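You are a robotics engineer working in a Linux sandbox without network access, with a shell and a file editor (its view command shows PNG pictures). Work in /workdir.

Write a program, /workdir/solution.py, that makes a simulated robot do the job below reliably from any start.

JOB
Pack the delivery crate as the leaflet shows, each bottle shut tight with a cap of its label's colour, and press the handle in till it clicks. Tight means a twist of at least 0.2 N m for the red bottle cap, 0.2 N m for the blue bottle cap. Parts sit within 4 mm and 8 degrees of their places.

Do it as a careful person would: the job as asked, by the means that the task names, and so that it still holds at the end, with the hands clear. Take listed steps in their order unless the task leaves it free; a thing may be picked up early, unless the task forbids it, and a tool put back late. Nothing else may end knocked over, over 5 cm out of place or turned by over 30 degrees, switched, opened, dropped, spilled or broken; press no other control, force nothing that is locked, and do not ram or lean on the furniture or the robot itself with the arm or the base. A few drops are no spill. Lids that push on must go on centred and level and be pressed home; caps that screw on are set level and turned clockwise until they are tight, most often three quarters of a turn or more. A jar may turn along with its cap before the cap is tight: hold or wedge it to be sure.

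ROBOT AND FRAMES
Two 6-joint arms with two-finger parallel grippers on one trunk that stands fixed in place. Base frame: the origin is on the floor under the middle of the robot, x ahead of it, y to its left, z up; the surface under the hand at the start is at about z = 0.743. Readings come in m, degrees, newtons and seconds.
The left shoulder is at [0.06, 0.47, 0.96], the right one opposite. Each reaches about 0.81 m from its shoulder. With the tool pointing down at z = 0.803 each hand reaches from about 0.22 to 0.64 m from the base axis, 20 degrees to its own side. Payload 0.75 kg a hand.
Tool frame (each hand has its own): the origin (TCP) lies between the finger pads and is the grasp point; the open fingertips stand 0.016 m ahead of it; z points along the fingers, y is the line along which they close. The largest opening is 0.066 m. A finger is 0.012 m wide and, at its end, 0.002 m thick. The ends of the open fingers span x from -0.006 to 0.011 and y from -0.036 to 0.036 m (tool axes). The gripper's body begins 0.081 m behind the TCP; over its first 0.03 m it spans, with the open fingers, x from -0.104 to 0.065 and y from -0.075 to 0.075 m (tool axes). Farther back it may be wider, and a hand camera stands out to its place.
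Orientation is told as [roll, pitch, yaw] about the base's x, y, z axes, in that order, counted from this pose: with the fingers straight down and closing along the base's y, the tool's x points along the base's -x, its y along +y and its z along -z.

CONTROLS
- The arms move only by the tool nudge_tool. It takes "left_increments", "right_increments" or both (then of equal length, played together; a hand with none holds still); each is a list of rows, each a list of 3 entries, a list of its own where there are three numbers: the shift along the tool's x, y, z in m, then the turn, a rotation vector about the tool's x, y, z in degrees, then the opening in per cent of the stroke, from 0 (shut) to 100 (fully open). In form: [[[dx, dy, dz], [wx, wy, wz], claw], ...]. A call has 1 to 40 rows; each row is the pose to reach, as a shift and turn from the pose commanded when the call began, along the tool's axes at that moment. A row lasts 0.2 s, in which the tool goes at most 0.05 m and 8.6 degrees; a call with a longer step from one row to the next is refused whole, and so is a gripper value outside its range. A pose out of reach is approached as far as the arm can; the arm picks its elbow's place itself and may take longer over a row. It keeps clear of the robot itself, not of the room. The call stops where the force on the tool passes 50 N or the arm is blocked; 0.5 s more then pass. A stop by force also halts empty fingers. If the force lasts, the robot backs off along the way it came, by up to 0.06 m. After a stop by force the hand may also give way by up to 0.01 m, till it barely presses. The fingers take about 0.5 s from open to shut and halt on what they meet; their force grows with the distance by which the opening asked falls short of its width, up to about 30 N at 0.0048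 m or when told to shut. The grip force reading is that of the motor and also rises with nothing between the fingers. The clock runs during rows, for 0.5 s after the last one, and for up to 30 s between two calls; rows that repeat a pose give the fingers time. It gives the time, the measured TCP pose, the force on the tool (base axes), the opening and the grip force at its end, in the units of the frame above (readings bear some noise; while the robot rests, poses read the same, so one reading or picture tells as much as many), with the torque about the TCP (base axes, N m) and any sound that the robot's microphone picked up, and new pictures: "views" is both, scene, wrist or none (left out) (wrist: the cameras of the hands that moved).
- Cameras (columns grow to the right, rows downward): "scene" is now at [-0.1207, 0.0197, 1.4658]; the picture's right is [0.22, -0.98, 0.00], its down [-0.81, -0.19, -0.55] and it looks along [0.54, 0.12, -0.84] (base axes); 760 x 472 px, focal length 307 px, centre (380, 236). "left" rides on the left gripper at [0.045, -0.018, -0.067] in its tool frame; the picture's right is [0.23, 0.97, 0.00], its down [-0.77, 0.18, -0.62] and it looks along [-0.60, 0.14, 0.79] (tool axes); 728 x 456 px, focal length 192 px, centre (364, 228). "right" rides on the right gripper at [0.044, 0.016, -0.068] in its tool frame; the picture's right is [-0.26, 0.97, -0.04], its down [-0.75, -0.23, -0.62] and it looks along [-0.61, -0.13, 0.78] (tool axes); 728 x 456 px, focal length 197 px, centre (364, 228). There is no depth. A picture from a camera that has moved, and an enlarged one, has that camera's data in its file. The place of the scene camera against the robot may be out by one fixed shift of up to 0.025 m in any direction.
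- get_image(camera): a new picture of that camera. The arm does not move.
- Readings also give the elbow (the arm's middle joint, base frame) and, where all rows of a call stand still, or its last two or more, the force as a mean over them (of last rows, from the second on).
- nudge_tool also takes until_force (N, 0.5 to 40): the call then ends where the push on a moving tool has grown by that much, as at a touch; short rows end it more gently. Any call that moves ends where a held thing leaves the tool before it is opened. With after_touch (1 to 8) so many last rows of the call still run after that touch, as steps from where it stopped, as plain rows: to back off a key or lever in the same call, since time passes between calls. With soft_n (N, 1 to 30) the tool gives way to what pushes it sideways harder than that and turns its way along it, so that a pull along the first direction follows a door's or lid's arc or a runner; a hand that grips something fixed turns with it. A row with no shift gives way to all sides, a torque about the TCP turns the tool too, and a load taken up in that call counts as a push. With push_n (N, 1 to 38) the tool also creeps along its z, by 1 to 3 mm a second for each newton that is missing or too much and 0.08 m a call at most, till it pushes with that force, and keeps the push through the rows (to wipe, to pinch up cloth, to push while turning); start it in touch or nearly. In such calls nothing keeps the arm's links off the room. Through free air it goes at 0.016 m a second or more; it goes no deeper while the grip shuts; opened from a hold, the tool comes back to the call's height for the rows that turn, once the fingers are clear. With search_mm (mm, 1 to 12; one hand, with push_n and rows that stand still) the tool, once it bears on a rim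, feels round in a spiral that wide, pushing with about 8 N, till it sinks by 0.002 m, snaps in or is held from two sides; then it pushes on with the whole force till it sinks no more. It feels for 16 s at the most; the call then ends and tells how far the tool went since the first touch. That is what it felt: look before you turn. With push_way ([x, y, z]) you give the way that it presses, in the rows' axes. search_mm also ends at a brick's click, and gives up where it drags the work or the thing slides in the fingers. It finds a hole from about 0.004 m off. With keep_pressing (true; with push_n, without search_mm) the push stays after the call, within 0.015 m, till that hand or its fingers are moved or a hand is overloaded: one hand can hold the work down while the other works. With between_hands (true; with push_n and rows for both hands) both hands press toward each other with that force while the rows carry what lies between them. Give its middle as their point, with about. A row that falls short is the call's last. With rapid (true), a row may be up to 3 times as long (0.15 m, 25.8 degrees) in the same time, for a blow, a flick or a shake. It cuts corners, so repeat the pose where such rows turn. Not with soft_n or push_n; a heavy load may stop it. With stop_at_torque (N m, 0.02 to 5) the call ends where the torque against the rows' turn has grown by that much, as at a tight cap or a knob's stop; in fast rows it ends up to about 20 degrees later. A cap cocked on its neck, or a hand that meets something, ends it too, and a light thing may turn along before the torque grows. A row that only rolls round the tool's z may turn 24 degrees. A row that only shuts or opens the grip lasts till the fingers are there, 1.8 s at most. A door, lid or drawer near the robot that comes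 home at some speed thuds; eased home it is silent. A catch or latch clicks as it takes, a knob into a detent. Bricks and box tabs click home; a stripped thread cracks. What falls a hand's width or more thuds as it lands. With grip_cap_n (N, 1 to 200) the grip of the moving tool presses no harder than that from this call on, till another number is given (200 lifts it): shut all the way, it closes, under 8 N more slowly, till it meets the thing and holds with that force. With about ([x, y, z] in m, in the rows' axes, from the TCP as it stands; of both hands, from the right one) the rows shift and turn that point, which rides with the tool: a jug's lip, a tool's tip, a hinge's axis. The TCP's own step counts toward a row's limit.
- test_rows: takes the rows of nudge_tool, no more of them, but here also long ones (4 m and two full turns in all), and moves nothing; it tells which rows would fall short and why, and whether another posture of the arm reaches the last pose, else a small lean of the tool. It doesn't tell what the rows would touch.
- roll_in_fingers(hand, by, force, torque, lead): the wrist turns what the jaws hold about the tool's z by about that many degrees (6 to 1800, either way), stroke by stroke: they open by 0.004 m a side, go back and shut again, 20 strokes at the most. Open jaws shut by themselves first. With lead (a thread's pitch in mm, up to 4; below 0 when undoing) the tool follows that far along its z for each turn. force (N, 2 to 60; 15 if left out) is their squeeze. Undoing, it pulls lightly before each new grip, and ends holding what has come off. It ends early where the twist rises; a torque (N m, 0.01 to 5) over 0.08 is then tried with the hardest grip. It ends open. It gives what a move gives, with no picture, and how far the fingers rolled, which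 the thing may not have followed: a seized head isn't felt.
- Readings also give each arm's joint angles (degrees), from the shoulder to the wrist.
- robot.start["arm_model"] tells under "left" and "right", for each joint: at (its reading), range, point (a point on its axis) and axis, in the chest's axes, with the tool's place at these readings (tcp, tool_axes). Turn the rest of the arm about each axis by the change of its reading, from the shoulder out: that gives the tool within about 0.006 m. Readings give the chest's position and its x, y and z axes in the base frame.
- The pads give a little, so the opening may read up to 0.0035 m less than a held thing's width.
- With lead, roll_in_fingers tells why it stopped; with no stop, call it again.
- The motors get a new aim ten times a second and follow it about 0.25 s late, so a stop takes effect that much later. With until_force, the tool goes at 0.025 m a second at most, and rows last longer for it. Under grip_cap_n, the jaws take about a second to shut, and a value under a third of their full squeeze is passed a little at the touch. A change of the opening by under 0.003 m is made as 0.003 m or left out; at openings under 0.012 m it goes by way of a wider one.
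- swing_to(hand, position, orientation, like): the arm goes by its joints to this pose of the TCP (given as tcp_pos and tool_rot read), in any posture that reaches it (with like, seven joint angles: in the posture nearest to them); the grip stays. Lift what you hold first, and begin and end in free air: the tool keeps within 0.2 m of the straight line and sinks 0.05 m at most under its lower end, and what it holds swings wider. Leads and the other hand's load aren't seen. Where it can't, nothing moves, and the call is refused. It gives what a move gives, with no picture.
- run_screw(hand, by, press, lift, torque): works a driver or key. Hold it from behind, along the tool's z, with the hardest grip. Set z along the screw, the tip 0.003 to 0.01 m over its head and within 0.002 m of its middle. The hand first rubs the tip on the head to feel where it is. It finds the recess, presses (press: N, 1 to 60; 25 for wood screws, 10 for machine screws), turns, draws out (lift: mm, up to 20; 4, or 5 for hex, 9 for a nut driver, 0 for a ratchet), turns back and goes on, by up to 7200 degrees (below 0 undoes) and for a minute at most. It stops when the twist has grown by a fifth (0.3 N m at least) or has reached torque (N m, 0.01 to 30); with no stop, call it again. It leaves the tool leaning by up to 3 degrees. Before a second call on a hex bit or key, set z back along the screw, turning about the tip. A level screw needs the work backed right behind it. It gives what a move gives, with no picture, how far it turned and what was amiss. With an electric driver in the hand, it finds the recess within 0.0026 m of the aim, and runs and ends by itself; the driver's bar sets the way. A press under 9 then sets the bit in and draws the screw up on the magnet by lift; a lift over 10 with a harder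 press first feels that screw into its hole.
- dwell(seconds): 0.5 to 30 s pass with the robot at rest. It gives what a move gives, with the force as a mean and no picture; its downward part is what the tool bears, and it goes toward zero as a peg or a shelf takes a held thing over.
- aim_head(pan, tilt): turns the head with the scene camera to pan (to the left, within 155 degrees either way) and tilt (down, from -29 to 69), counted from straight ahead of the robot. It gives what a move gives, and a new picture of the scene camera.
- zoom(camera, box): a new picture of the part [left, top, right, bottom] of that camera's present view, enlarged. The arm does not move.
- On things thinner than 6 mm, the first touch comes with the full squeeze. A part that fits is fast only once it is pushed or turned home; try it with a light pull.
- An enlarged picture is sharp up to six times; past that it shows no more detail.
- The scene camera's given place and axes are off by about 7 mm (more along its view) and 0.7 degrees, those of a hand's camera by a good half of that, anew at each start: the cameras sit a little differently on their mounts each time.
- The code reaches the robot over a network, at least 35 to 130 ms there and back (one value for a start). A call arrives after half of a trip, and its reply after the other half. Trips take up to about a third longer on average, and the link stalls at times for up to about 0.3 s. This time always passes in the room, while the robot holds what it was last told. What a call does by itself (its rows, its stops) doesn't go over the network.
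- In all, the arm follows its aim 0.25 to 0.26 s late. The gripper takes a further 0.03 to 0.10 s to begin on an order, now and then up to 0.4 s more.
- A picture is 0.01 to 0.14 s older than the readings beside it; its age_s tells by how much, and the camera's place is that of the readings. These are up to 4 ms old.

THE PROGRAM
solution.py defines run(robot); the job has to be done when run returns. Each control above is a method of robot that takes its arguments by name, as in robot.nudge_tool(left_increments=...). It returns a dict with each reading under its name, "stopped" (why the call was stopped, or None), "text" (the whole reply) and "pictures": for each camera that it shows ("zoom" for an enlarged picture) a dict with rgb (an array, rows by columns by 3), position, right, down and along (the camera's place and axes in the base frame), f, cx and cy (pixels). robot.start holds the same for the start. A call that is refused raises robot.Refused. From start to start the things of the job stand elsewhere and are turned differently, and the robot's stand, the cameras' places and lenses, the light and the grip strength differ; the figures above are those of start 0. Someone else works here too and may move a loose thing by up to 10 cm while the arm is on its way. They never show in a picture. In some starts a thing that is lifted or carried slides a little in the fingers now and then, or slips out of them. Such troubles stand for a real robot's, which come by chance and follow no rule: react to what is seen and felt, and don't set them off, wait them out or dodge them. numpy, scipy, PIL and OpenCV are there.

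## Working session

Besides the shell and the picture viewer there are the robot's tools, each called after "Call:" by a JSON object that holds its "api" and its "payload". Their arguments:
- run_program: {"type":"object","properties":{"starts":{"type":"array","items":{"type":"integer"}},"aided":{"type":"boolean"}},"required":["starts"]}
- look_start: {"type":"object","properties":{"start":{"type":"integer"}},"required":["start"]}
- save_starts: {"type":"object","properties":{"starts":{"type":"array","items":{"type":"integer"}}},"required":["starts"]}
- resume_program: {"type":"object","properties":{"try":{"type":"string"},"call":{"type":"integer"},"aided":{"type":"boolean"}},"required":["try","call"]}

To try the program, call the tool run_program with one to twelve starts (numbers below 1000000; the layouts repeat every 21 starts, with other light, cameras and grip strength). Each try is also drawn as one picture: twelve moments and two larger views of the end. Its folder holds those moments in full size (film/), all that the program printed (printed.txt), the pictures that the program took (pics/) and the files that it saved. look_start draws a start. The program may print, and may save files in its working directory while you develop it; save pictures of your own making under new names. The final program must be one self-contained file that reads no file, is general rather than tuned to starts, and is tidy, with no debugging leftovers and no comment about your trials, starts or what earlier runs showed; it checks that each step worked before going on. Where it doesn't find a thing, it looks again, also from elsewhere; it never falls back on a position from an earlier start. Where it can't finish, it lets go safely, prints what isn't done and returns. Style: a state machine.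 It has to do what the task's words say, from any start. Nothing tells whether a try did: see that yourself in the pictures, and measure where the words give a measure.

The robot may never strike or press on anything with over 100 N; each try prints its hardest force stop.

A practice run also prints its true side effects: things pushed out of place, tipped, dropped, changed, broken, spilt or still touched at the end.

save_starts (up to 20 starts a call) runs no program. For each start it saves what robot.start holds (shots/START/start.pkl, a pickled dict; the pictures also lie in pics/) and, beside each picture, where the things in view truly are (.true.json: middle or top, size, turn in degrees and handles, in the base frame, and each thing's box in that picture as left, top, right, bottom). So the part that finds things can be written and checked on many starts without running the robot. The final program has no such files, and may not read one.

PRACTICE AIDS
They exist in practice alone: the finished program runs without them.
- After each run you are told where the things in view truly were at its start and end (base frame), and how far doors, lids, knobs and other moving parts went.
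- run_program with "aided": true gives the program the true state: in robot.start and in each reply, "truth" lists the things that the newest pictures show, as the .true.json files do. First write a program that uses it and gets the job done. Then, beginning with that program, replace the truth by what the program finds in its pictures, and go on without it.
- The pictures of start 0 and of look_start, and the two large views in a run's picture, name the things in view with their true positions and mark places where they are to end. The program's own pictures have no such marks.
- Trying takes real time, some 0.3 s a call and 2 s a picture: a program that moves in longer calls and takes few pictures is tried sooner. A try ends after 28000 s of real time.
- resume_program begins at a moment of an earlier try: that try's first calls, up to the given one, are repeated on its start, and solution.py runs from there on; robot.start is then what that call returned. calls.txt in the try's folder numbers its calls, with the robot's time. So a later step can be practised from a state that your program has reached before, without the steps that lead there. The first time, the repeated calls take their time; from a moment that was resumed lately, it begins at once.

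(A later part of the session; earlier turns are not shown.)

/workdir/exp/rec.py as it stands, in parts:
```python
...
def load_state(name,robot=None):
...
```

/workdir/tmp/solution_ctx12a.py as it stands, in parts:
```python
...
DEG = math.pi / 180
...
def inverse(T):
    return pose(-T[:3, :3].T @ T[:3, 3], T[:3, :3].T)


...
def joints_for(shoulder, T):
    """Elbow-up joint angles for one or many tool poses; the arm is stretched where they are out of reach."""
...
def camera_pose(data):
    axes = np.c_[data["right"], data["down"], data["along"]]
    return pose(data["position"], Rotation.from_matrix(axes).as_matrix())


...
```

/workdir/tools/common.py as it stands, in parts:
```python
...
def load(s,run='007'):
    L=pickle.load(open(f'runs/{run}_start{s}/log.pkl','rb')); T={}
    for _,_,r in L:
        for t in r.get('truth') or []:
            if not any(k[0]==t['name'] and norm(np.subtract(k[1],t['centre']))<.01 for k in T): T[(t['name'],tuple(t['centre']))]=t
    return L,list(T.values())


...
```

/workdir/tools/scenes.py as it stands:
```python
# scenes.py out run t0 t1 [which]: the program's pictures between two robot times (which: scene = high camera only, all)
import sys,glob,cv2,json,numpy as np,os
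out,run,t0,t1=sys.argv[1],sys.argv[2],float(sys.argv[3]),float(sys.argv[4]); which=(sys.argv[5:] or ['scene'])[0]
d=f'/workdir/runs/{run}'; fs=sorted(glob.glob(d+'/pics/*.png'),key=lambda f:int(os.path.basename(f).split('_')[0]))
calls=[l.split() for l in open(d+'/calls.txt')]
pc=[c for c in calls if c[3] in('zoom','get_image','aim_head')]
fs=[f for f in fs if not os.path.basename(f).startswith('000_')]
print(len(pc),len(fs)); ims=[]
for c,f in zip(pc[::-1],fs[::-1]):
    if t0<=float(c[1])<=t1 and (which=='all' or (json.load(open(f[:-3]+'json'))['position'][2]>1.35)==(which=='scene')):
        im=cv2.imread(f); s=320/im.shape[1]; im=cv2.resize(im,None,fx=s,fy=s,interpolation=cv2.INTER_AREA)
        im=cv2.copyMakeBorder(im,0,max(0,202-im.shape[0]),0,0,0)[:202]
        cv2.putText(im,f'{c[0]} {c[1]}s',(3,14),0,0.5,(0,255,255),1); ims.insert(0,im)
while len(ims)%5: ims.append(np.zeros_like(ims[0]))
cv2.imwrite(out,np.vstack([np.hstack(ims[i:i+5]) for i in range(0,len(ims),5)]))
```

View /workdir/tmp/q6.png

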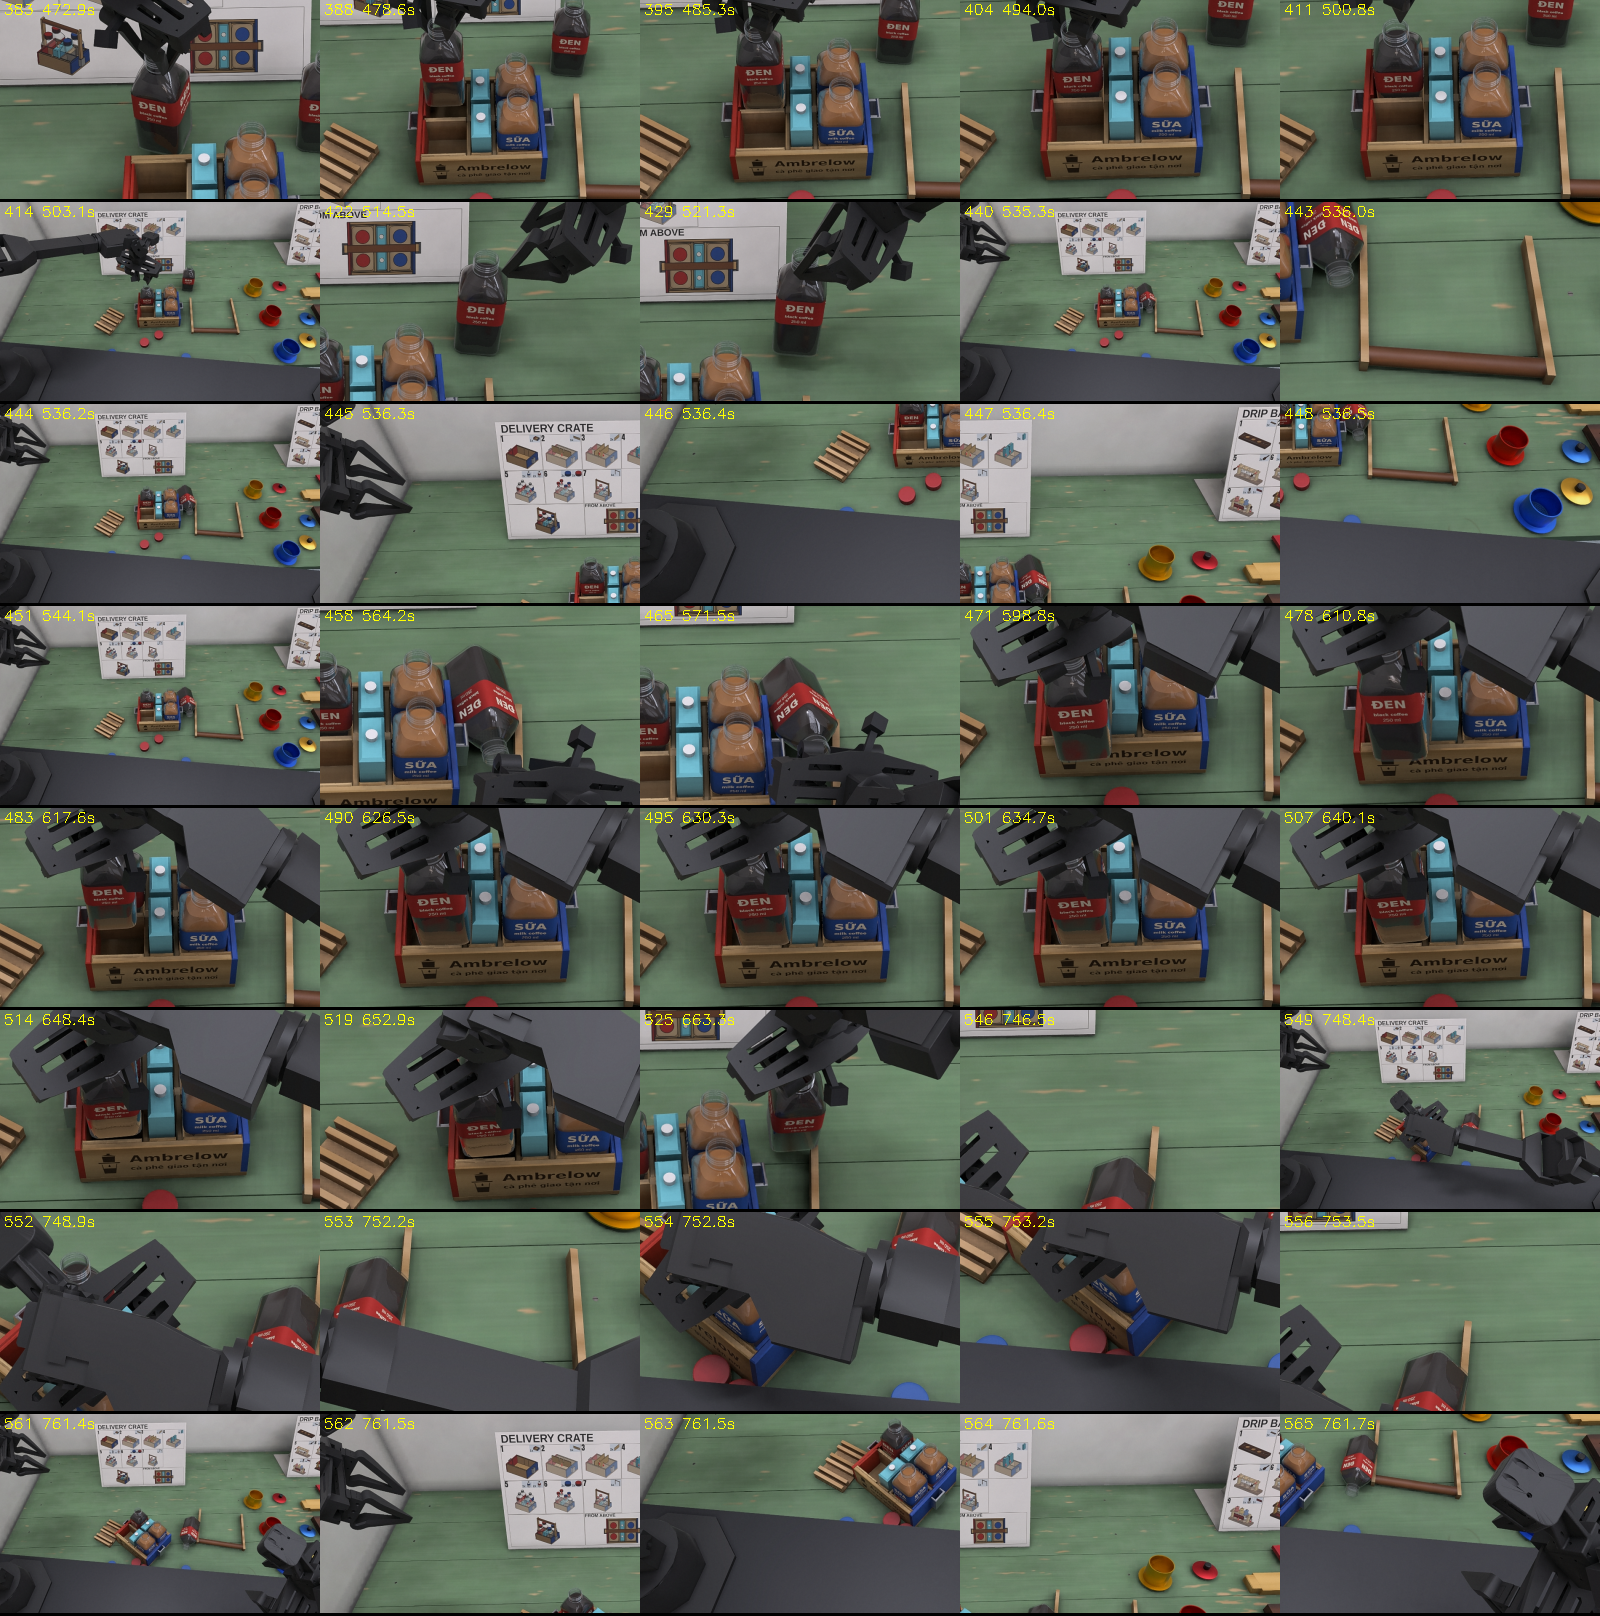

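```bash
cd /workdir; cat src/arms.py; sed -n 264,300p src/planner.py
```

```text
# ---------------------------------------------------------------- the robot

STROKE = 0.066
PAD, TIP = np.array([[2.7, 0, 9], [2.7, 0, 16]]) * MM
JOINT_GIVE = np.array([0, 0.24, 0.272, 0.72, 0.72, 0]) * DEG
JOINT_FRICTION = np.array([0.23, 0.19, 0.27, 0.09, 0.14, 0.2]) * DEG
LOAD_FRICTION = np.array([0, 0.117, 0.112, 0, 0, 0]) * DEG
EASY_TORQUE, SHOULDER_TORQUE = 7.4, 8.2


class Setback(Exception):
    """A step did not go as planned."""


def line_between(A, B, stride, turn=5 * DEG):
    """Poses from A (left out) to B, no more than stride and turn apart."""
    step = step_to(A, B)
    count = math.ceil(max(norm(step[:3]) / stride, norm(step[3:]) / turn, 1))
    return [nudged(A, step * k / count) for k in range(1, count + 1)]


class Arm:
    """One arm: where its hand truly is, and moves that make up for the joints' give and friction."""

    def __init__(self, rig, side, start):
        self.rig, self.side = rig, side
        self.shoulder = np.add(start["chest position"], start["arm_model"][side]["point"][1])
        self.linkage, self.trim = Linkage(self.shoulder), np.eye(4)
        self.load = self.load_width = self.commanded = None
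        self.opening, self.press = STROKE, 0.0
        self.mount = self.told_mount = inverse(self.pose_in(start)) @ camera_pose(start["pictures"][side])
        inward = -np.sign(self.shoulder[1])
        self.home = joints_for(self.shoulder, pose(self.shoulder + (0.28, 0.08 * inward, 0.13), tool_axes(60 * DEG * inward, 42 * DEG)))
        self.read(start)

    def pose_in(self, reply):
        return tool_pose(reply[self.side + "_tcp_pos"], reply[self.side + "_tool_rot"])

    def read(self, reply):
        self.width, self.posture = reply[self.side + "_grip_width"], reply[self.side + "_joint angles"]
        self.force, self.moment = (np.array(reply[self.side + name]) for name in ("_ft_force", "_moment"))
        self.note_pose(self.pose_in(reply))

    def note_pose(self, reading):
        """New frames for the hand and its camera; earlier pictures keep the old ones."""
        self.q = joints_for(self.shoulder, reading)
        self.hand = Frame(self.tool(self.q))
        self.eye = Frame(self.mount, self.hand)
        if self.load:
            self.load.parent = self.hand

    @property
    def twist(self):
        """The torque against a clockwise turn about the upright, as the wrist's last joint feels it."""
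        along = forward(self.shoulder, self.q)[0][:3, 2]
        return self.moment @ along / along[2]

    @property
    def at_home(self):
        return np.abs(self.q - self.home).max() < 3 * DEG

    def tool(self, q):
        return self.linkage.tool(q) @ self.trim

    def joints(self, T):
        return self.linkage.joints(T @ inverse(self.trim))

    def reaches(self, T):
        return norm((self.tool(self.joints(T).clip(*JOINT_STOPS)) - T)[:3, 3]) < 2 * MM

    def gripper(self, hand, width):
        return ([Body(FINGERS[s], pose(Y * s * width / 2), hand) for s in (-1, 1)]
                + [Body(PALM, np.eye(4), hand), Body(LENS_HOUSING, self.mount, hand)])

    def limbs(self, q):
        _, axes, points = forward(self.linkage.base, q + self.linkage.errors[:6])
        ways = unit(points[2:4] - points[1:3])
        return [Body(LIMB, pose(joint, np.c_[np.cross(axes[1], way), axes[1], way])) for joint, way in zip(points[1:3], ways)]

    def parts(self):
        return self.gripper(self.hand, self.width) + self.limbs(self.q)

    def torques(self, q, press=0.0):
        """What the joints bear at q, while the hand presses down with so many newtons."""
        T, axes, points = forward(self.shoulder, q)
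        carried = (self.load.shape.mass * self.load.scale ** 3 if self.load else 0) - press / 9.81
        masses = ((1, 0.50, 0.3 * points[1] + 0.7 * points[2]), (2, 0.46, 0.38 * points[2] + 0.62 * points[3]),
                  (5, 0.47, points[3] + 0.095 * T[:3, 2]), (5, carried, apply(T, PAD)))
        return sum(9.81 * mass * (np.cross(Z, place - points) * axes).sum(1) * (np.arange(6) <= last)
                   for last, mass, place in masses)

    def aim(self, q, ways=0, press=0.0):
        """The pose to command so that joints which move those ways come to rest at q."""
        torque = self.torques(q, press)
        friction = JOINT_FRICTION + LOAD_FRICTION * np.abs(torque)
        return forward(self.shoulder, (q - JOINT_GIVE * torque + friction * ways).clip(*JOINT_STOPS))[0]

    def paced(self, path):
        """The path with more rows where the shoulder lifts near its limit, as it stalls there in haste."""
        for a, b in zip([self.q] + path, path):
            stride = max(0.5, 1.5 * (SHOULDER_TORQUE - self.torques(a)[1])) * DEG
            yield from np.linspace(a, b, 1 + max(1, math.ceil((a[1] - b[1]) / stride)))[1:]

    def relax(self):
        """Command the pose where the arm is, so that it presses on nothing and its command is known."""
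        aim = self.aim(self.q)
        self.rig.call("swing_to", hand=self.side, position=aim[:3, 3].tolist(), orientation=tool_angles(aim).tolist(),
                      like=list(self.posture))
        self.commanded, self.press = aim, 0.0

    def send(self, aims, **options):
        """Command these poses, a row each. Gives the last reply."""
        if self.commanded is None:
            self.relax()
        aims = [T for A, B in zip([self.commanded] + aims, aims) for T in line_between(A, B, 0.048, 8.3 * DEG)]
        for part in np.array_split(np.array(aims), math.ceil(len(aims) / 28)):
            steps = [step_to(np.eye(4), inverse(self.commanded) @ T) for T in part]
            claw = float(np.clip(100 * self.opening / STROKE, 0, 100))
            rows = [[step[:3].round(6).tolist(), (step[3:] / DEG).round(4).tolist(), claw] for step in steps]
            reply = self.rig.call("nudge_tool", **{self.side + "_increments": rows}, **options)
            self.commanded = None if reply["stopped"] else part[-1]
            if reply["stopped"]:
                raise Setback(f"the {self.side} arm was stopped: {reply['stopped']}")
        return reply

    def follow(self, path, press=0.0, **options):
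        """Go through these joint angles, a row each, while the downward push changes to press."""
        aims, ways, turning, path = [], np.zeros(6), self.q, list(self.paced(path))
        for k, q in enumerate(path, 1):
            moved = (np.abs(q - turning) > 0.06 * DEG) | ((q - turning) * ways > 0)
            ways, turning = np.where(moved, np.sign(q - turning), ways), np.where(moved, q, turning)
            aims.append(self.aim(q, ways, self.press + (press - self.press) * k / len(path)))
        self.press = press
        return self.send(aims, **options)

    def glide(self, *poses, speed=0.1, **options):
        """Move the hand along straight lines through these poses."""
        line = [T for A, B in zip((self.hand.T,) + poses, poses) for T in line_between(A, B, 0.2 * speed)]
        return self.follow([self.joints(T) for T in line], **options)

    def hover_at(self, T, speed):
        """Glide to a pose in free air. Where the hand comes to rest well beside it, later moves make up for that."""
        self.glide(T, speed=speed)
        miss = (self.hand.T - T)[:3, 3] * (1, 1, 0)
        self.commanded = shifted(self.commanded, unit(miss) * np.clip(norm(miss) - 1.2 * MM, 0, 2 * MM))

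    def sweep(self, start, end, stride=0.035):
        """Joint angles from start (left out) to end, about a stride of the hand apart."""
        steps = [jacobian(self.shoulder, start + (end - start) * t) @ (end - start) for t in (0, 0.5, 1)]
        count = math.ceil(max(max(norm(step[:3]), 0.33 * norm(step[3:])) for step in steps) / stride + 1e-6)
        return [start + (end - start) * k / count for k in range(1, count + 1)]

    def swing(self, start, end, stride=0.035):
        """Like sweep, but the wrist rises plumb and the hand turns about the upright; None where the joints cannot."""
        A, B = self.tool(start), self.tool(end)
        wrists = [apply(T, -HAND * Z) - self.shoulder for T in (A, B)]
        first, last = (np.array([math.hypot(x, y), math.atan2(y, x), z]) for x, y, z in wrists)
        _, _, z, w = Rotation.from_matrix(B[:3, :3] @ A[:3, :3].T).as_quat()
        rough = (end - start) @ (1, 0, 0, 0, 0, -1)
        turn = rough + wrap(2 * math.atan2(z, w) - rough)
        tip = rotvec(rot(-Z * turn) @ B[:3, :3] @ A[:3, :3].T)
        poses = []
        for share in np.linspace(0, 1, len(self.sweep(start, end, stride)) + 1):
            radius, heading, height = first + (last - first) * share
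            R = rot(Z * turn * share) @ rot(tip * share) @ A[:3, :3]
            poses.append(pose(self.shoulder + rot(Z * heading) @ (radius, 0, height) + R[:, 2] * HAND, R))
        path = self.joints(np.array(poses))
        within = np.all((path > JOINT_LOW - 4 * DEG) & (path < JOINT_HIGH + 4 * DEG))
        return list(path[1:]) if within and np.abs(np.diff(path, axis=0)).max() < 12 * stride else None

    def set_jaws(self, opening):
        self.opening = opening
        if self.commanded is None:
            self.relax()
        self.send([self.commanded] * 2)
        return self.width

    def lean(self, force):
        self.press = force
        self.send([self.aim(self.q, 0, force)] * 2)


class Rig:
    """The robot: its two arms and three cameras."""

    def __init__(self, robot):
        self.robot = robot
        self.left, self.right = self.arms = [Arm(self, side, robot.start) for side in ("left", "right")]
        self.platform = Body(PLATFORM, np.eye(4))
        self.lenses = dict(robot.start["pictures"])
        self.head = Frame(camera_pose(self.lenses["scene"]))
        self.gains = dict.fromkeys(self.lenses, np.ones(3))
        self.settled, self.clicked = True, False

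    def call(self, control, **arguments):
        try:
            reply = getattr(self.robot, control)(**arguments)
        except self.robot.Refused as refusal:
            raise Setback(f"{control} was refused: {refusal}") from refusal
        self.settled = control not in ("nudge_tool", "swing_to", "aim_head")
        self.clicked |= any(sound in str(reply.get("heard")) for sound in ("snap", "click"))
        if "left_tcp_pos" in reply:
            for arm in self.arms:
                arm.read(reply)
        return reply

    def other(self, arm):
        return self.right if arm is self.left else self.left

    def parts(self):
        return self.left.parts() + self.right.parts() + [self.platform]

    def aim_head(self, pan, tilt):
        self.lenses["scene"] = self.call("aim_head", pan=pan, tilt=tilt)["pictures"]["scene"]
        self.head = Frame(camera_pose(self.lenses["scene"]))

    def eye(self, arm):
        return arm.eye if arm else self.head

    def shoot(self, arm=None, box=None):
        """A new picture from an arm's camera, else the scene camera's; of a part of its view, if a box is given."""
        camera = arm.side if arm else "scene"
        if not self.settled:
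            self.call("dwell", seconds=0.5)
        if box is None:
            data = self.call("get_image", camera=camera)["pictures"][camera]
        else:
            data = self.call("zoom", camera=camera, box=[int(v) for v in box])["pictures"]["zoom"]
        if arm:
            arm.note_pose(camera_pose(data) @ inverse(arm.told_mount))
        return Picture(data, self.eye(arm), self.gains[camera], self.parts())

    def balance(self, arm, table):
        camera = arm.side if arm else "scene"
        self.gains[camera] = self.gains[camera] * self.shoot(arm).colour_cast(table)

    def box_around(self, points, arm=None, most=6.0):
        """The part of a camera's view that holds these points."""
        lens = self.lenses[arm.side if arm else "scene"]
        size, local = np.array(lens["rgb"].shape[1::-1]), apply(inverse(self.eye(arm).pose), points)
        pixels = np.clip(size / 2 + lens["f"] * local[:, :2] / np.maximum(local[:, 2:], 1e-3), 0, size)
        half = size / 2 * np.clip((np.ptp(pixels, axis=0) / size).max(), 1 / most, 1)
        middle = np.clip((pixels.min(0) + pixels.max(0)) / 2, half, size - half)
        return np.r_[middle - half, middle + half]
    def put_back(self, arm, origin):
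        """A way to put a held thing down on a free spot, else in the frame that it came from."""
        thing, held = arm.load, inverse(arm.load.T)
        grip = Grip(arm, held, held, arm.width + 3 * MM, 0)
        spots, tolls = self.place.free_spots(thing, pinch_point(thing), np.add(COMMON_GROUND, (0, 0.4 * arm.shoulder[1])))
        spots.append(origin)
        carry = cheapest(self.reaching([grip], spots, 0, 0.02)[0] + np.r_[tolls, 2 * LYING_TOLL],
                         lambda cost, k: Carry(thing, grip, spots[k], cost + self.leaving(thing, grip, spots[k])))
        if not carry:
            raise Setback(f"there is no place to put the {thing.shape.name} down")
        return carry

    def stroke(self, cap):
        """An arm, its hand's first pose from a cap's middle and the degrees of a clockwise stroke: as long and as upright as can be."""
        best, point = (math.inf, None), cap.point(pinch_point(cap))
        for tilt, sign, arm in itertools.product((0, 10, 15, 20, 25, 30, 35, 40, 45), (1, -1), self.place.rig.arms):
            if tilt / 15 + 0.7 >= best[0]:
                break
            turns = np.array([pose(rotation=tool_axes(-heading * DEG, sign * tilt * DEG)) @ pose(-PAD) for heading in range(0, 360, 10)])
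            poses, obstacles = pose(point) @ turns, self.place.obstacles(cap, cap.parent)
            costs, rolls = strain(arm, poses, 0, 0.025), arm.joints(poses)[:, 5]
            for k in np.flatnonzero(np.isfinite(costs)):
                costs[k] += crowding(self.place.clearance(arm.gripper(Frame(poses[k]), CAP_OPENING), obstacles) - 3 * MM)
            for first, count in itertools.product(range(36), range(4, 19)):
                rows = (first + np.arange(count + 1)) % 36
                cost = tilt / 15 + 12 / count + costs[rows].max()
                if cost < best[0] and np.abs(np.diff(rolls[rows])).max() < 1:
                    best = cost, arm, turns[first], 10 * count
        if best[1] is None:
            raise Setback(f"no hand can turn the {cap.shape.name}")
        return best[1:]

    def push(self, thing, point, opening):
        """An arm, and the pose in a thing's frame in which its fingertips, astride its x, rest on a point of it."""
        leans = itertools.product(range(-60, 61, 10), range(-20, 21, 10), (0, math.pi))
        touches = np.array([pose(point, rot(X * aside * DEG) @ tool_axes(heading, tilt * DEG)) @ pose(-TIP)
                            for tilt, aside, heading in leans])
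```

```bash
cd /workdir && python3 tools/scenes.py tmp/q7.png 057_start7363 647 749 all; cat exp/rec.py; cat exp/e11.py; cat exp/e20.py; cat build.sh
```

```text
534 534

# ---- dev harness: records calls, saves/restores state
import pickle, time, sys, types, io, os
np.set_printoptions(suppress=True,linewidth=200,precision=2)
def _slim(r):
    r=dict(r)
    if r.get('pictures'): r['pictures']={k:{**v,'rgb':cv2.imencode('.png',v['rgb'],[cv2.IMWRITE_PNG_COMPRESSION,1])[1]} for k,v in r['pictures'].items()}
    return r
class Rec:
    def __init__(s,robot):
        s.r=robot; s.start=robot.start; s.Refused=robot.Refused; s.n=0; s.f=open('log.pkl','wb'); s.truth=robot.start.get('truth'); s.last=robot.start; s.t0=time.time()
        pickle.dump(('start',{},_slim(robot.start)),s.f)
    def __getattr__(s,n):
        def f(**k):
            try: r=getattr(s.r,n)(**k)
            except s.Refused as e:
                pickle.dump((n,k,{'refused':str(e)}),s.f); s.f.flush(); s.n+=1; raise
            s.n+=1
            if r.get('truth'): s.truth=r['truth']
            if 'time' in r: s.last=r
            pickle.dump((n,k,_slim(r)),s.f); s.f.flush(); return r
        return f
def _named():
    d={}
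    for k,v in list(globals().items()):
        if isinstance(v,type) and v.__module__==Frame.__module__ or isinstance(v,Shape) and k.isupper(): d[k]=v
        elif isinstance(v,dict) and k.isupper(): d.update({f'{k}[{a}]':b for a,b in v.items() if isinstance(b,Shape)})
    return d
def save_state(obj,name):
    ids={id(v):k for k,v in _named().items()}
    class P(pickle.Pickler):
        def persistent_id(s,o): return 'ROBOT' if type(o).__name__ in('Rec','Replay') else ids.get(id(o))
    with open(name,'wb') as f: P(f).dump(obj)
def load_state(name,robot=None):
    d=_named(); d['ROBOT']=robot
    class U(pickle.Unpickler):
        def persistent_load(s,k): return d[k]
    o=U(open(name,'rb')).load()
    if isinstance(o,tuple) and hasattr(o[0],'place'): o[0].place.__dict__.setdefault('last_seen',{}); o[0].place.__dict__.setdefault('random',np.random.default_rng(0))
    if isinstance(o,tuple) and hasattr(o[0],'rig'): [a.__dict__.setdefault('press',0.0) for a in o[0].rig.arms]
    if isinstance(o,tuple) and hasattr(o[0],'rig'): o[0].__dict__.setdefault('skid',np.zeros(3)); o[0].__dict__.setdefault('origin',None)
    return o
def extra(r): return [l for l in r['text'].split('\n') if l and not l.startswith(('left','right','chest','head','time'))]
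UN=np.r_[[MM]*3,[DEG]*3]
def shots(name,w,pics,bodies=None):
    sheet([overlay(p,bodies or w.things,w.things) for p in pics],len(pics),name+'.png')
def rel(b,T): return step_to(np.eye(4),inverse(T)@b.pose)/UN
def run(robot):
    R=Rec(robot); job=Job(R); instrument(R,job,pics=False); drive(R,job)
CASES=[('050_start4208',358)]
def run(robot):
    def miss(c):
        j,_=load_state('/workdir/runs/%s/s%d.pkl'%c); return sum(abs(a.q-joints_for(a.shoulder,a.pose_in(robot.start))).max() for a in j.rig.arms)
    R,job,name=resume(robot,*min(CASES,key=miss),pics=False,stop=lambda j,n:n=='plan' and sum(s.done for s in j.seats)>done)
    done=sum(s.done for s in job.seats); drive(R,job,name)
#!/bin/bash
# build.sh            -> final solution.py ; build.sh eN -> dev build with exp/rec.py and exp/eN.py
cd /workdir
cat $(for m in $(cat src/ORDER); do echo src/$m.py; done) > solution.py
if [ -n "$1" ]; then cat exp/rec.py tools/common.py >> solution.py; for e in "$@"; do cat exp/$e.py >> solution.py; done; fi
python3 -m py_compile solution.py && wc -l solution.py
```

View /workdir/tmp/q7.png

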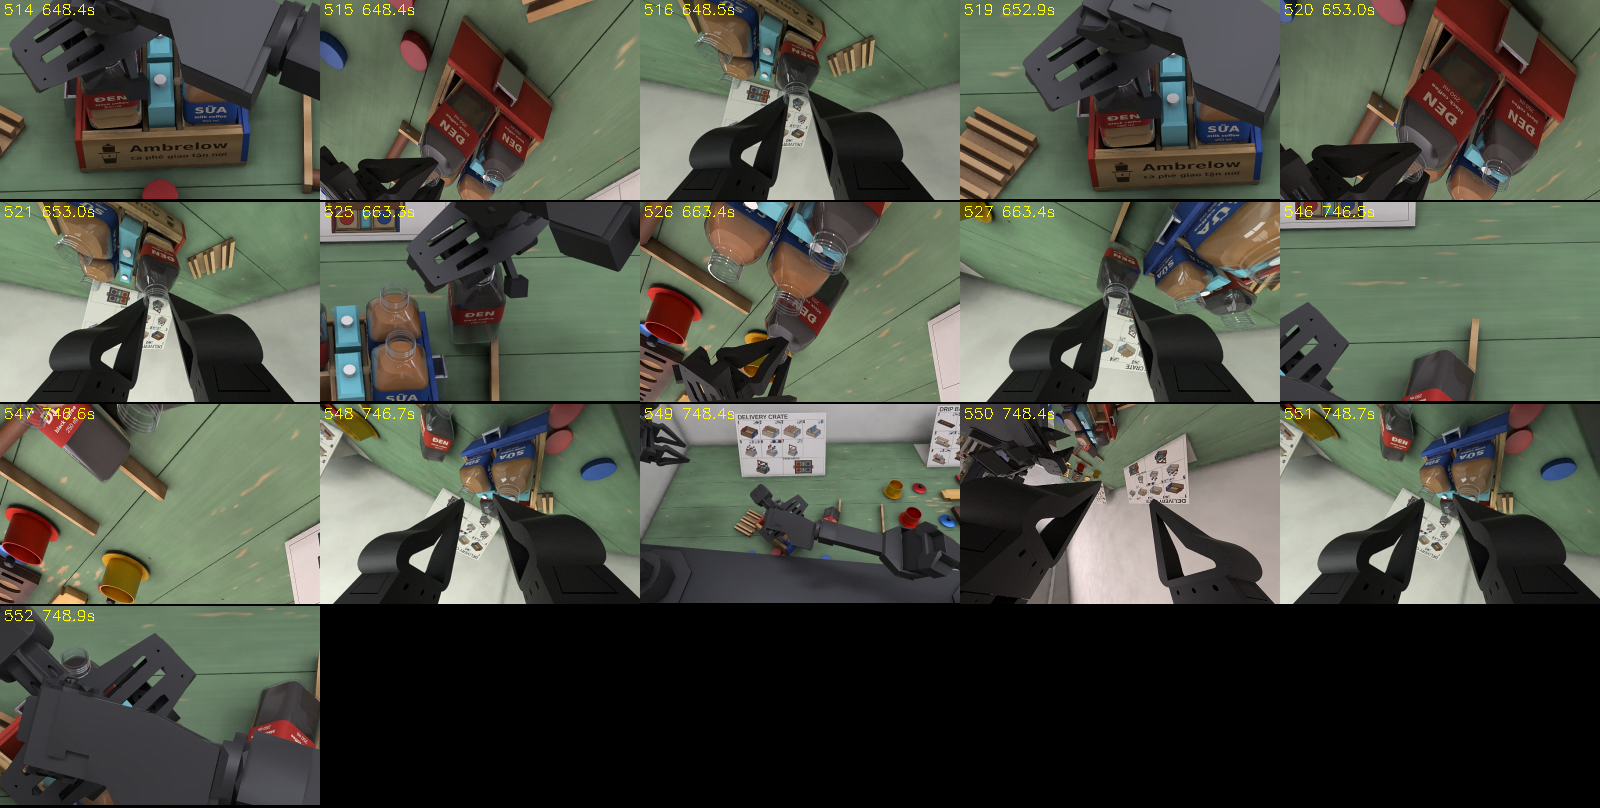

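```bash
cd /workdir && sed -n 60,163p src/geom.py; sed -n 1,135p src/planner.py
```

```text
def lean_of(T):
    return math.acos(min(1.0, max(-1.0, T[2, 2])))


def inverse(T):
    return pose(-T[:3, :3].T @ T[:3, 3], T[:3, :3].T)


def apply(T, points):
    return np.asarray(points, float) @ T[:3, :3].T + T[:3, 3]


def shifted(T, shift):
    return pose(T[:3, 3] + shift, T[:3, :3])


def nudged(T, step):
    """T shifted by step[:3] and turned about its own origin by step[3:], in the outer axes."""
    return pose(T[:3, 3] + step[:3], rot(step[3:]) @ T[:3, :3])


def step_to(A, B):
    """The step for which nudged(A, step) is B."""
    return np.r_[B[:3, 3] - A[:3, 3], rotvec(B[:3, :3] @ A[:3, :3].T)]


# ---------------------------------------------------------------- kinematics

TOOL_DOWN = np.diag([-1.0, 1.0, -1.0])
UPPER_ARM, FOREARM, HAND = 0.30594, 0.300, 0.1997
ELBOW_OFFSET = 11.31 * DEG
JOINT_LOW = np.array([-110, -60, 25, -130, 12, -168]) * DEG
JOINT_HIGH = np.array([110, 69, 170, 130, 122, 168]) * DEG
JOINT_STOPS = np.array([[-174, -103, 18, -174, -104, -174], [174, 69.9, 177, 174, 125.5, 174]]) * DEG


def tool_pose(position, angles):
    return pose(position, Rotation.from_euler("xyz", angles, degrees=True).as_matrix() @ TOOL_DOWN)


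def tool_angles(T):
    return Rotation.from_matrix(T[:3, :3] @ TOOL_DOWN).as_euler("xyz", degrees=True)


def tool_axes(heading, tilt=0.0):
    """Fingers closing level, pointing down but for a tilt toward the heading."""
    return rot(Z * heading) @ rot(-Y * tilt) @ TOOL_DOWN


def forward(shoulder, q):
    """Tool pose, joint axes and points on them, for joint angles counted as on the right arm."""
    R = rot(Z * q[0])
    side = R[:, 1]
    elbow = shoulder + R @ rot(Y * (q[1] + ELBOW_OFFSET))[:, 2] * UPPER_ARM
    R = R @ rot(Y * (q[1] + q[2]))
    along = R[:, 2]
    wrist = elbow + along * FOREARM
    R = R @ rot(Z * q[3]) @ rot(Y * q[4])
    axes = np.array([Z, side, side, along, R[:, 1], R[:, 2]])
    points = np.array([shoulder, shoulder, elbow, wrist, wrist, wrist])
    return pose(wrist + R[:, 2] * HAND, R @ rot(Z * q[5])), axes, points


def jacobian(shoulder, q):
    T, axes, points = forward(shoulder, q)
    return np.vstack([np.cross(axes, T[:3, 3] - points).T, axes.T])


def joints_for(shoulder, T):
    """Elbow-up joint angles for one or many tool poses; the arm is stretched where they are out of reach."""
    x, y, z = np.moveaxis(T[..., :3, 3] - T[..., :3, 2] * HAND - shoulder, -1, 0)
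    bend = np.arccos(np.clip((x * x + y * y + z * z - UPPER_ARM ** 2 - FOREARM ** 2) / (2 * UPPER_ARM * FOREARM), -1, 1))
    heading = np.arctan2(y, x)
    slope = np.arctan2(np.hypot(x, y), z) + np.arctan2(UPPER_ARM * np.sin(bend), FOREARM + UPPER_ARM * np.cos(bend))

    def turned(u, v, angle):
        cos, sin = np.cos(angle)[..., None], np.sin(angle)[..., None]
        return cos * u + sin * v, cos * v - sin * u

    ahead, side = turned(T[..., 0, :3], T[..., 1, :3], heading)
    along, across = turned(T[..., 2, :3], ahead, slope)
    return np.stack([heading, slope - bend - ELBOW_OFFSET, bend + ELBOW_OFFSET, np.arctan2(side[..., 2], across[..., 2]),
                     np.arccos(np.clip(along[..., 2], -1, 1)), np.arctan2(along[..., 1], -along[..., 0])], axis=-1)


class Linkage:
    """An arm's true geometry: errors of the joints' zeros, of the shoulder's place and of the tool's."""

    SPREAD = np.r_[np.array([0.8, 0.4, 0.4, 2.2, 2, 2.2]) * DEG, np.array([7, 2.5, 1.5, 0.3, 0.3, 0.3]) * MM, [0.15 * DEG] * 3]

    def __init__(self, shoulder):
        self.shoulder, self.errors = np.asarray(shoulder, float), np.zeros(len(self.SPREAD))

    @property
    def base(self):
        return self.shoulder + self.errors[6:9]

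    def tool(self, q, errors=None):
        e = self.errors if errors is None else errors
        return forward(self.shoulder + e[6:9], q + e[:6])[0] @ pose(e[9:12], rot(e[12:]))

    def joints(self, T):
        e = self.errors
        return joints_for(self.base, T @ inverse(pose(e[9:12], rot(e[12:])))) - e[:6]


# ---------------------------------------------------------------- planning

@dataclass
class Pinch:
    """Where the pads may take a shape (mm): the point between them, the way they close, the width there, and what speaks against it.

    They may come askew by some degrees; then the thing turns as they close."""
    point: tuple
    way: np.ndarray
    width: float
    cost: float = 0.0
    bite: float = 7.0
    skew: float = 0.0


def around(point, diameter, cost=0.0):
    return [Pinch(point, rot(Z * angle * DEG) @ X, diameter, cost) for angle in range(0, 180, 15)]


BY_THE_EDGES = [Pinch((x, 0, 24), Z, 48, 4 - bite / 4, bite) for x in (-42, -9, 9, 42) for bite in (-0.5, 1.5, 5)]
BY_THE_BELLY = [Pinch((0, 0, z), way, 53.7, 2.5, 4) for z in (48, 68) for way in (X, Y)]
PINCHES = {LONG_DIVIDER: [Pinch((x, 0, z), Y, 6, abs(x) / 80 + (z > 35)) for x in (0, -38, 38) for z in (35, 42)] + BY_THE_EDGES,
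           SHORT_DIVIDER: [Pinch((x, 0, z), Y, 6, abs(x) / 80 + (z > 35)) for x in (-24, 24, -36, 36) for z in (35, 42)] + BY_THE_EDGES,
           ICE_PACK: [Pinch((x, 0, z), Y, 25.6, abs(skew) / 10 + abs(x) / 12, skew=skew)
                      for x, z in ((0, 73), (-12, 76), (12, 76)) for skew in (0, -12, 12, -24, 24, -35, 35)]
           + [Pinch((0, 0, 73), X, 53.6, 0.5 + abs(skew) / 10, skew=skew) for skew in (0, -12, 12)]
           + [Pinch((0, 0, z), way, width, 3, 4) for z in (16, 45) for way, width in ((X, 53.6), (Y, 25.6))],
           HANDLE: [Pinch((0, 0, 161.3), rot(X * lean * DEG) @ Y, 19.7, 0, 14) for lean in range(-30, 31, 15)]
           + [Pinch((x, 0, 161.3), Z, 19.7, 2, 6) for x in (0, -35, 35)] + [Pinch((x, 0, 115), X, 8.5, 2.5, 5) for x in (-91.8, 91.8)],
           CRATE: [Pinch((0, y, 54), Y, 11.4) for y in (-64.2, 64.2)] + [Pinch((x, 0, 49), Y, 29, 1, 5) for x in (-97, 97)]
           + [Pinch((x, y, 54), X, 11.1) for x in (-81.3, 81.3) for y in (-35, 35)],
           **{shape: around((0, 0, 126), 30) + BY_THE_BELLY for shape in BOTTLE.values()},
           **{shape: around((0, 0, 11), 35.4) + around((0, 0, 5), 35.4, 2) for shape in CAP.values()}}
REACH, STANDOFF, CAP_OPENING = 0.598, 0.05, 0.05
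COMMON_GROUND, MEETING_POINT = (0.35, 0.0), np.array([0.30, 0.0, 1.02])


@dataclass(eq=False)
class Grip:
    """A hand's pose in a thing's frame: T as it takes the thing, and held from then on."""
    arm: Arm
    T: np.ndarray
    held: np.ndarray
    width: float
    cost: float
    opening: float = STROKE


@dataclass
class Carry:
    """A thing, its grip and the frame that it is brought to; there the other hand may take it over."""
    thing: Body
    grip: Grip
    goal: Frame
    cost: float
    onward: object = None


def pinch_point(thing):
    return np.multiply(PINCHES[thing.shape][0].point, MM)


def strain(arm, poses, *rises):
    """What it costs an arm to hold these poses, and so much above them; without bound where it cannot."""
    worst = 0
    for rise in rises:
        q = arm.joints(pose(Z * rise) @ poses)
        room = np.minimum(q - JOINT_LOW, JOINT_HIGH - q)
        cost = np.exp(-np.abs(room) / (12 * DEG)).sum(-1) + 0.2 * q[..., 3] ** 2 + 0.03 * q[..., 5] ** 2
        worst = np.maximum(worst, np.where(room.min(-1) > 0, cost, np.inf))
    return worst + 1.5 * (1 + poses[..., 2, 2])


def backed_off(T, distance):
    return T @ pose(-Z * distance)


def crowding(gap):
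    return math.inf if gap < 0.5 * MM else 1.5 * math.exp(-gap / (4 * MM))


def fits_around(thing, grip):
    """Whether the open hand has room for the thing."""
    hand = grip.arm.gripper(Frame(grip.T, thing), STROKE)
    return grip.width < STROKE - 6 * MM and min(thing.gap(part) for part in hand) > 1 * MM


def can_meet(givers, takers):
    """For each pair of grips, whether one hand may take over from the other: the wrists apart, and the fingers apart or crosswise."""
    A, B = (np.array([grip.held for grip in grips]).reshape(-1, 4, 4) for grips in (givers, takers))
    wrists, tips = (np.linalg.norm((A @ (0, 0, z, 1))[:, None] - B @ (0, 0, z, 1), axis=-1) for z in (-0.1, 0.01))
    two_arms = np.not_equal.outer(*([grip.arm.side == "left" for grip in grips] for grips in (givers, takers)))
    return two_arms & (wrists > 0.14) & ((tips > 0.024) | (wrists > 0.2) & (np.abs(A[..., 1] @ B[..., 1].T) < 0.2))


def cheapest(bounds, checked):
    """Check the entries of a table of least costs in their order, for a while; gives the best carry that the checks yield."""
    best, patience = None, 400
    for index in zip(*np.unravel_index(np.argsort(bounds, axis=None), bounds.shape)):
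        if bounds[index] >= (best.cost if best else math.inf) or patience < 0:
            break
        carry = checked(bounds[index], *index)
        if carry:
            patience -= 8 if best else 1
            best = carry if carry.cost < (best.cost if best else math.inf) else best
    return best


class Planner:
    """Chooses arms, grips and ways through the air."""

    def __init__(self, place):
        self.place, self.failed = place, []

    def grips_for(self, thing):
        grips, angles = [], range(0, 360, 5 if thing.shape in CAP.values() else 10)
        for pinch, sign, angle in itertools.product(PINCHES[thing.shape], (-1, 1), angles):
            way = sign * pinch.way
            along = rot(way * angle * DEG) @ (X if abs(way[2]) > 0.1 else Z)
            hand = pose(rotation=np.c_[np.cross(way, along), way, along]) @ pose(pinch.bite * MM * Z - TIP)
            T, held = (upright(*np.multiply(pinch.point, MM * thing.scale), skew) @ hand for skew in (pinch.skew * DEG, 0))
            lever = norm((thing.point(np.multiply(pinch.point, MM)) - thing.middle)[:2])
            cost = pinch.cost + (230 * lever * thing.shape.mass) ** 2
            grips += [Grip(arm, T, held, pinch.width * MM * thing.scale, cost) for arm in self.place.rig.arms]
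        for grip, carry in itertools.product(grips, self.failed):
            grip.cost += 1.5 * (carry.thing.shape is thing.shape and carry.grip.arm is grip.arm and norm(carry.grip.T - grip.T) < 0.4)
        return grips

    def reaching(self, grips, frames, *rises, taking=False):
        """The strain of each grip on a thing in each frame; without bound where the hand would be in the table."""
        costs, places = np.empty((len(grips), len(frames))), np.array([frame.pose for frame in frames]).reshape(-1, 4, 4)
        corners = np.vstack([part.point(part.shape.corners) for part in self.place.rig.left.gripper(Frame(np.eye(4)), 0.03)])
        for arm in self.place.rig.arms:
```

```bash
cd /workdir/tools && cat > t90.py <<'E'
# joints from hand-camera json of an unaided run: t90.py run side t0 t1
from dev import *
import glob,json
run,side,t0,t1=sys.argv[1],sys.argv[2],float(sys.argv[3]),float(sys.argv[4])
d=f'/workdir/runs/{run}'; fs=sorted(glob.glob(d+'/pics/*.png'),key=lambda f:int(os.path.basename(f).split('_')[0]))
calls=[l.split() for l in open(d+'/calls.txt')]; pc=[c for c in calls if c[3] in('zoom','get_image','aim_head')]
fs=[f for f in fs if not os.path.basename(f).startswith('000_')]
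job,_=load_state(sorted(glob.glob('../runs/053_start5251/s*.pkl'))[0]); a=getattr(job.rig,side)
for c,f in zip(pc,fs):
    if t0<=float(c[1])<=t1 and f.endswith(side+'.png'):
        T=camera_pose(json.load(open(f[:-3]+'json')))@inverse(a.told_mount)
        print(c[0],c[1],(T[:3,3]*1000).round(),T[:3,2].round(2),(joints_for(a.shoulder,T)/DEG).round())
E
python3 t90.py 057_start7363 right 560 762
```

```text
460 564.4 [349. -53. 807.] [ 0.68  0.42 -0.6 ] [  65.   32.  117. -120.   30.  -19.]
467 571.6 [387. -36. 795.] [ 0.68  0.42 -0.6 ] [  61.   37.  108. -120.   27.  -23.]
473 598.9 [336. 119. 934.] [ 0.42  0.15 -0.9 ] [ 71.  64.  11. -20.  87.  22.]
480 611.0 [353. 124. 932.] [ 0.45  0.18 -0.87] [ 70.  65.  11. -21.  84.  23.]
485 617.8 [359. 131. 965.] [ 0.53  0.24 -0.81] [ 71.  63.  11. -25.  81.  22.]
492 626.6 [362. 125. 926.] [ 0.48  0.18 -0.86] [ 70.  66.  11. -23.  82.  23.]
497 630.4 [361. 124. 926.] [ 0.48  0.18 -0.86] [ 70.  66.  11. -23.  82.  23.]
503 634.9 [356. 122. 928.] [ 0.48  0.16 -0.86] [ 70.  66.  11. -24.  84.  22.]
509 640.3 [354. 124. 928.] [ 0.5   0.16 -0.85] [ 71.  66.  11. -25.  84.  21.]
516 648.5 [345. 125. 922.] [ 0.5   0.17 -0.85] [ 72.  64.  15. -25.  81.  21.]
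521 653.0 [345. 125. 922.] [ 0.5   0.17 -0.85] [ 72.  64.  15. -25.  81.  21.]
527 663.4 [463. -30. 894.] [ 0.48  0.03 -0.88] [ 55.  41.  64. -26.  59.  17.]
548 746.7 [272.  98. 904.] [ 0.61 -0.12 -0.78] [ 81.  69.  11. -39.  99.  21.]
551 748.7 [272.  98. 904.] [ 0.61 -0.12 -0.78] [ 81.  69.  11. -39.  99.  21.]
567 761.8 [  78. -152. 1074.] [ 0.5   0.33 -0.8 ] [108. -17. 113. -37.  76.  51.]
```

```bash
cd /workdir && cmp solution.py tmp/solution_ctx12a.py && cat > solution.py <<'E'
def run(robot):
    print("\n".join(l for l in robot.start["text"].split("\n") if not l.startswith(("left", "chest", "head"))))
E
```

```text
(no output)
```

Call:
{"api": "resume_program", "payload": {"try": "057_start7363", "call": 523, "aided": true}}

```text
start 7363: the program ran to its end; ended at 662 s after 0 calls; force stops 0; side effects: crate red0 is still touched; picture: runs/058_start7363/film.png
truly, at the start (base frame, m): long divider middle [0.374, 0.257, 0.763], turned 66.0 degrees; short divider middle [0.34, 0.272, 0.763], turned 66.0 degrees; ice pack middle [0.471, -0.261, 0.779], turned -177.0 degrees; short divider middle [0.306, 0.288, 0.763], turned 66.0 degrees; ice pack middle [0.451, 0.275, 0.779], turned -159.0 degrees; black coffee bottle middle [0.543, -0.028, 0.798], turned -1.0 degrees; black coffee bottle middle [0.505, 0.142, 0.798], turned 169.0 degrees; milk coffee bottle middle [0.319, 0.448, 0.798], turned -81.0 degrees; milk coffee bottle middle [0.6, -0.118, 0.798], turned 107.0 degrees; red bottle cap middle [0.257, 0.124, 0.742], turned 147.0 degrees; red bottle cap middle [0.292, 0.075, 0.742], turned -81.0 degrees; blue bottle cap middle [0.205, 0.234, 0.742], turned -52.0 degrees; blue bottle cap middle [0.212, -0.028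, 0.742], turned -57.0 degrees; carrying handle middle [0.399, -0.131, 0.743], turned -86.0 degrees; delivery crate middle [0.393, 0.085, 0.765], turned -83.0 degrees; slotted stand middle [0.34, 0.272, 0.743], turned -114.0 degrees
truly, at the end (base frame, m): long divider middle [0.392, 0.082, 0.766], turned 100.0 degrees; short divider middle [0.394, 0.066, 0.766], turned -170.0 degrees; ice pack middle [0.363, 0.079, 0.788], turned -80.0 degrees; short divider middle [0.389, 0.098, 0.766], turned -170.0 degrees; ice pack middle [0.42, 0.087, 0.788], turned -81.0 degrees; black coffee bottle middle [0.472, -0.037, 0.82], turned -82.0 degrees; black coffee bottle middle [0.413, 0.131, 0.808], turned -170.0 degrees; milk coffee bottle middle [0.427, 0.042, 0.808], turned -80.0 degrees; milk coffee bottle middle [0.371, 0.033, 0.808], turned 99.0 degrees; red bottle cap middle [0.257, 0.124, 0.742], turned 147.0 degrees; red bottle cap middle [0.292, 0.075, 0.742], turned -81.0 degrees; blue bottle cap middle [0.205, 0.234, 0.742], turned -52.0 degrees; blue bottle cap middle [0.212, -0.028, 0.742], turned -57.0 degrees; carrying handle middle [0.396, -0.149, 0.743], turned -90.0 degrees; delivery crate middle [0.391, 0.082, 0.765], turned -80.0 degrees; leaflet middle [0.696, 0.191, 0.858], turned -84.0 degrees
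time: 662.2
right_tcp_pos: [0.4627, -0.0289, 0.8836]
right_tool_rot: [-12.5, -21.5, 43.0]
right_ft_force: [0.2, 1.9, -1.7]
right_moment: [-0.01, 0.08, -0.01]
right_grip_width: 0.0242
right_grasp_force: 33.1
right_joint angles: [52.9, 41.3, 0.0, 64.4, -19.2, 56.7, 20.3]
right_elbow: [0.2069, -0.2761, 1.1461]
right joints allow a turn about the tool's z of: [150.0, -190.0]
```

Call:
{"api": "resume_program", "payload": {"try": "057_start7363", "call": 529, "aided": true}}

```text
start 7363: the program ran to its end; ended at 673 s after 0 calls; force stops 0; side effects: crate red0 is still touched; picture: runs/059_start7363/film.png
truly, at the start (base frame, m): long divider middle [0.374, 0.257, 0.763], turned 66.0 degrees; short divider middle [0.34, 0.272, 0.763], turned 66.0 degrees; ice pack middle [0.471, -0.261, 0.779], turned -177.0 degrees; short divider middle [0.306, 0.288, 0.763], turned 66.0 degrees; ice pack middle [0.451, 0.275, 0.779], turned -159.0 degrees; black coffee bottle middle [0.543, -0.028, 0.798], turned -1.0 degrees; black coffee bottle middle [0.505, 0.142, 0.798], turned 169.0 degrees; milk coffee bottle middle [0.319, 0.448, 0.798], turned -81.0 degrees; milk coffee bottle middle [0.6, -0.118, 0.798], turned 107.0 degrees; red bottle cap middle [0.257, 0.124, 0.742], turned 147.0 degrees; red bottle cap middle [0.292, 0.075, 0.742], turned -81.0 degrees; blue bottle cap middle [0.205, 0.234, 0.742], turned -52.0 degrees; blue bottle cap middle [0.212, -0.028, 0.742], turned -57.0 degrees; carrying handle middle [0.399, -0.131, 0.743], turned -86.0 degrees; delivery crate middle [0.393, 0.085, 0.765], turned -83.0 degrees; slotted stand middle [0.34, 0.272, 0.743], turned -114.0 degrees
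truly, at the end (base frame, m): long divider middle [0.391, 0.083, 0.766], turned 100.0 degrees; short divider middle [0.394, 0.067, 0.766], turned -171.0 degrees; ice pack middle [0.363, 0.079, 0.788], turned -80.0 degrees; short divider middle [0.388, 0.099, 0.766], turned -170.0 degrees; ice pack middle [0.42, 0.087, 0.788], turned -81.0 degrees; black coffee bottle middle [0.468, -0.041, 0.805], turned -83.0 degrees; black coffee bottle middle [0.413, 0.131, 0.808], turned -170.0 degrees; milk coffee bottle middle [0.427, 0.043, 0.808], turned -80.0 degrees; milk coffee bottle middle [0.371, 0.034, 0.808], turned 99.0 degrees; red bottle cap middle [0.257, 0.124, 0.742], turned 147.0 degrees; red bottle cap middle [0.292, 0.075, 0.742], turned -81.0 degrees; blue bottle cap middle [0.205, 0.234, 0.742], turned -52.0 degrees; blue bottle cap middle [0.212, -0.028, 0.742], turned -57.0 degrees; carrying handle middle [0.396, -0.16, 0.743], turned -94.0 degrees; delivery crate middle [0.391, 0.083, 0.765], turned -80.0 degrees; leaflet middle [0.696, 0.191, 0.858], turned -84.0 degrees
time: 672.6
right_tcp_pos: [0.4666, -0.0295, 0.8683]
right_tool_rot: [-10.4, -13.9, 40.9]
right_ft_force: [-5.3, -4.7, -3.5]
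right_moment: [0.08, -0.04, -0.05]
right_grip_width: 0.0242
right_grasp_force: 33.1
right_joint angles: [51.5, 48.3, 0.0, 52.6, -13.8, 68.0, 15.8]
right_elbow: [0.2239, -0.2641, 1.1151]
right joints allow a turn about the tool's z of: [160.0, -190.0]
```

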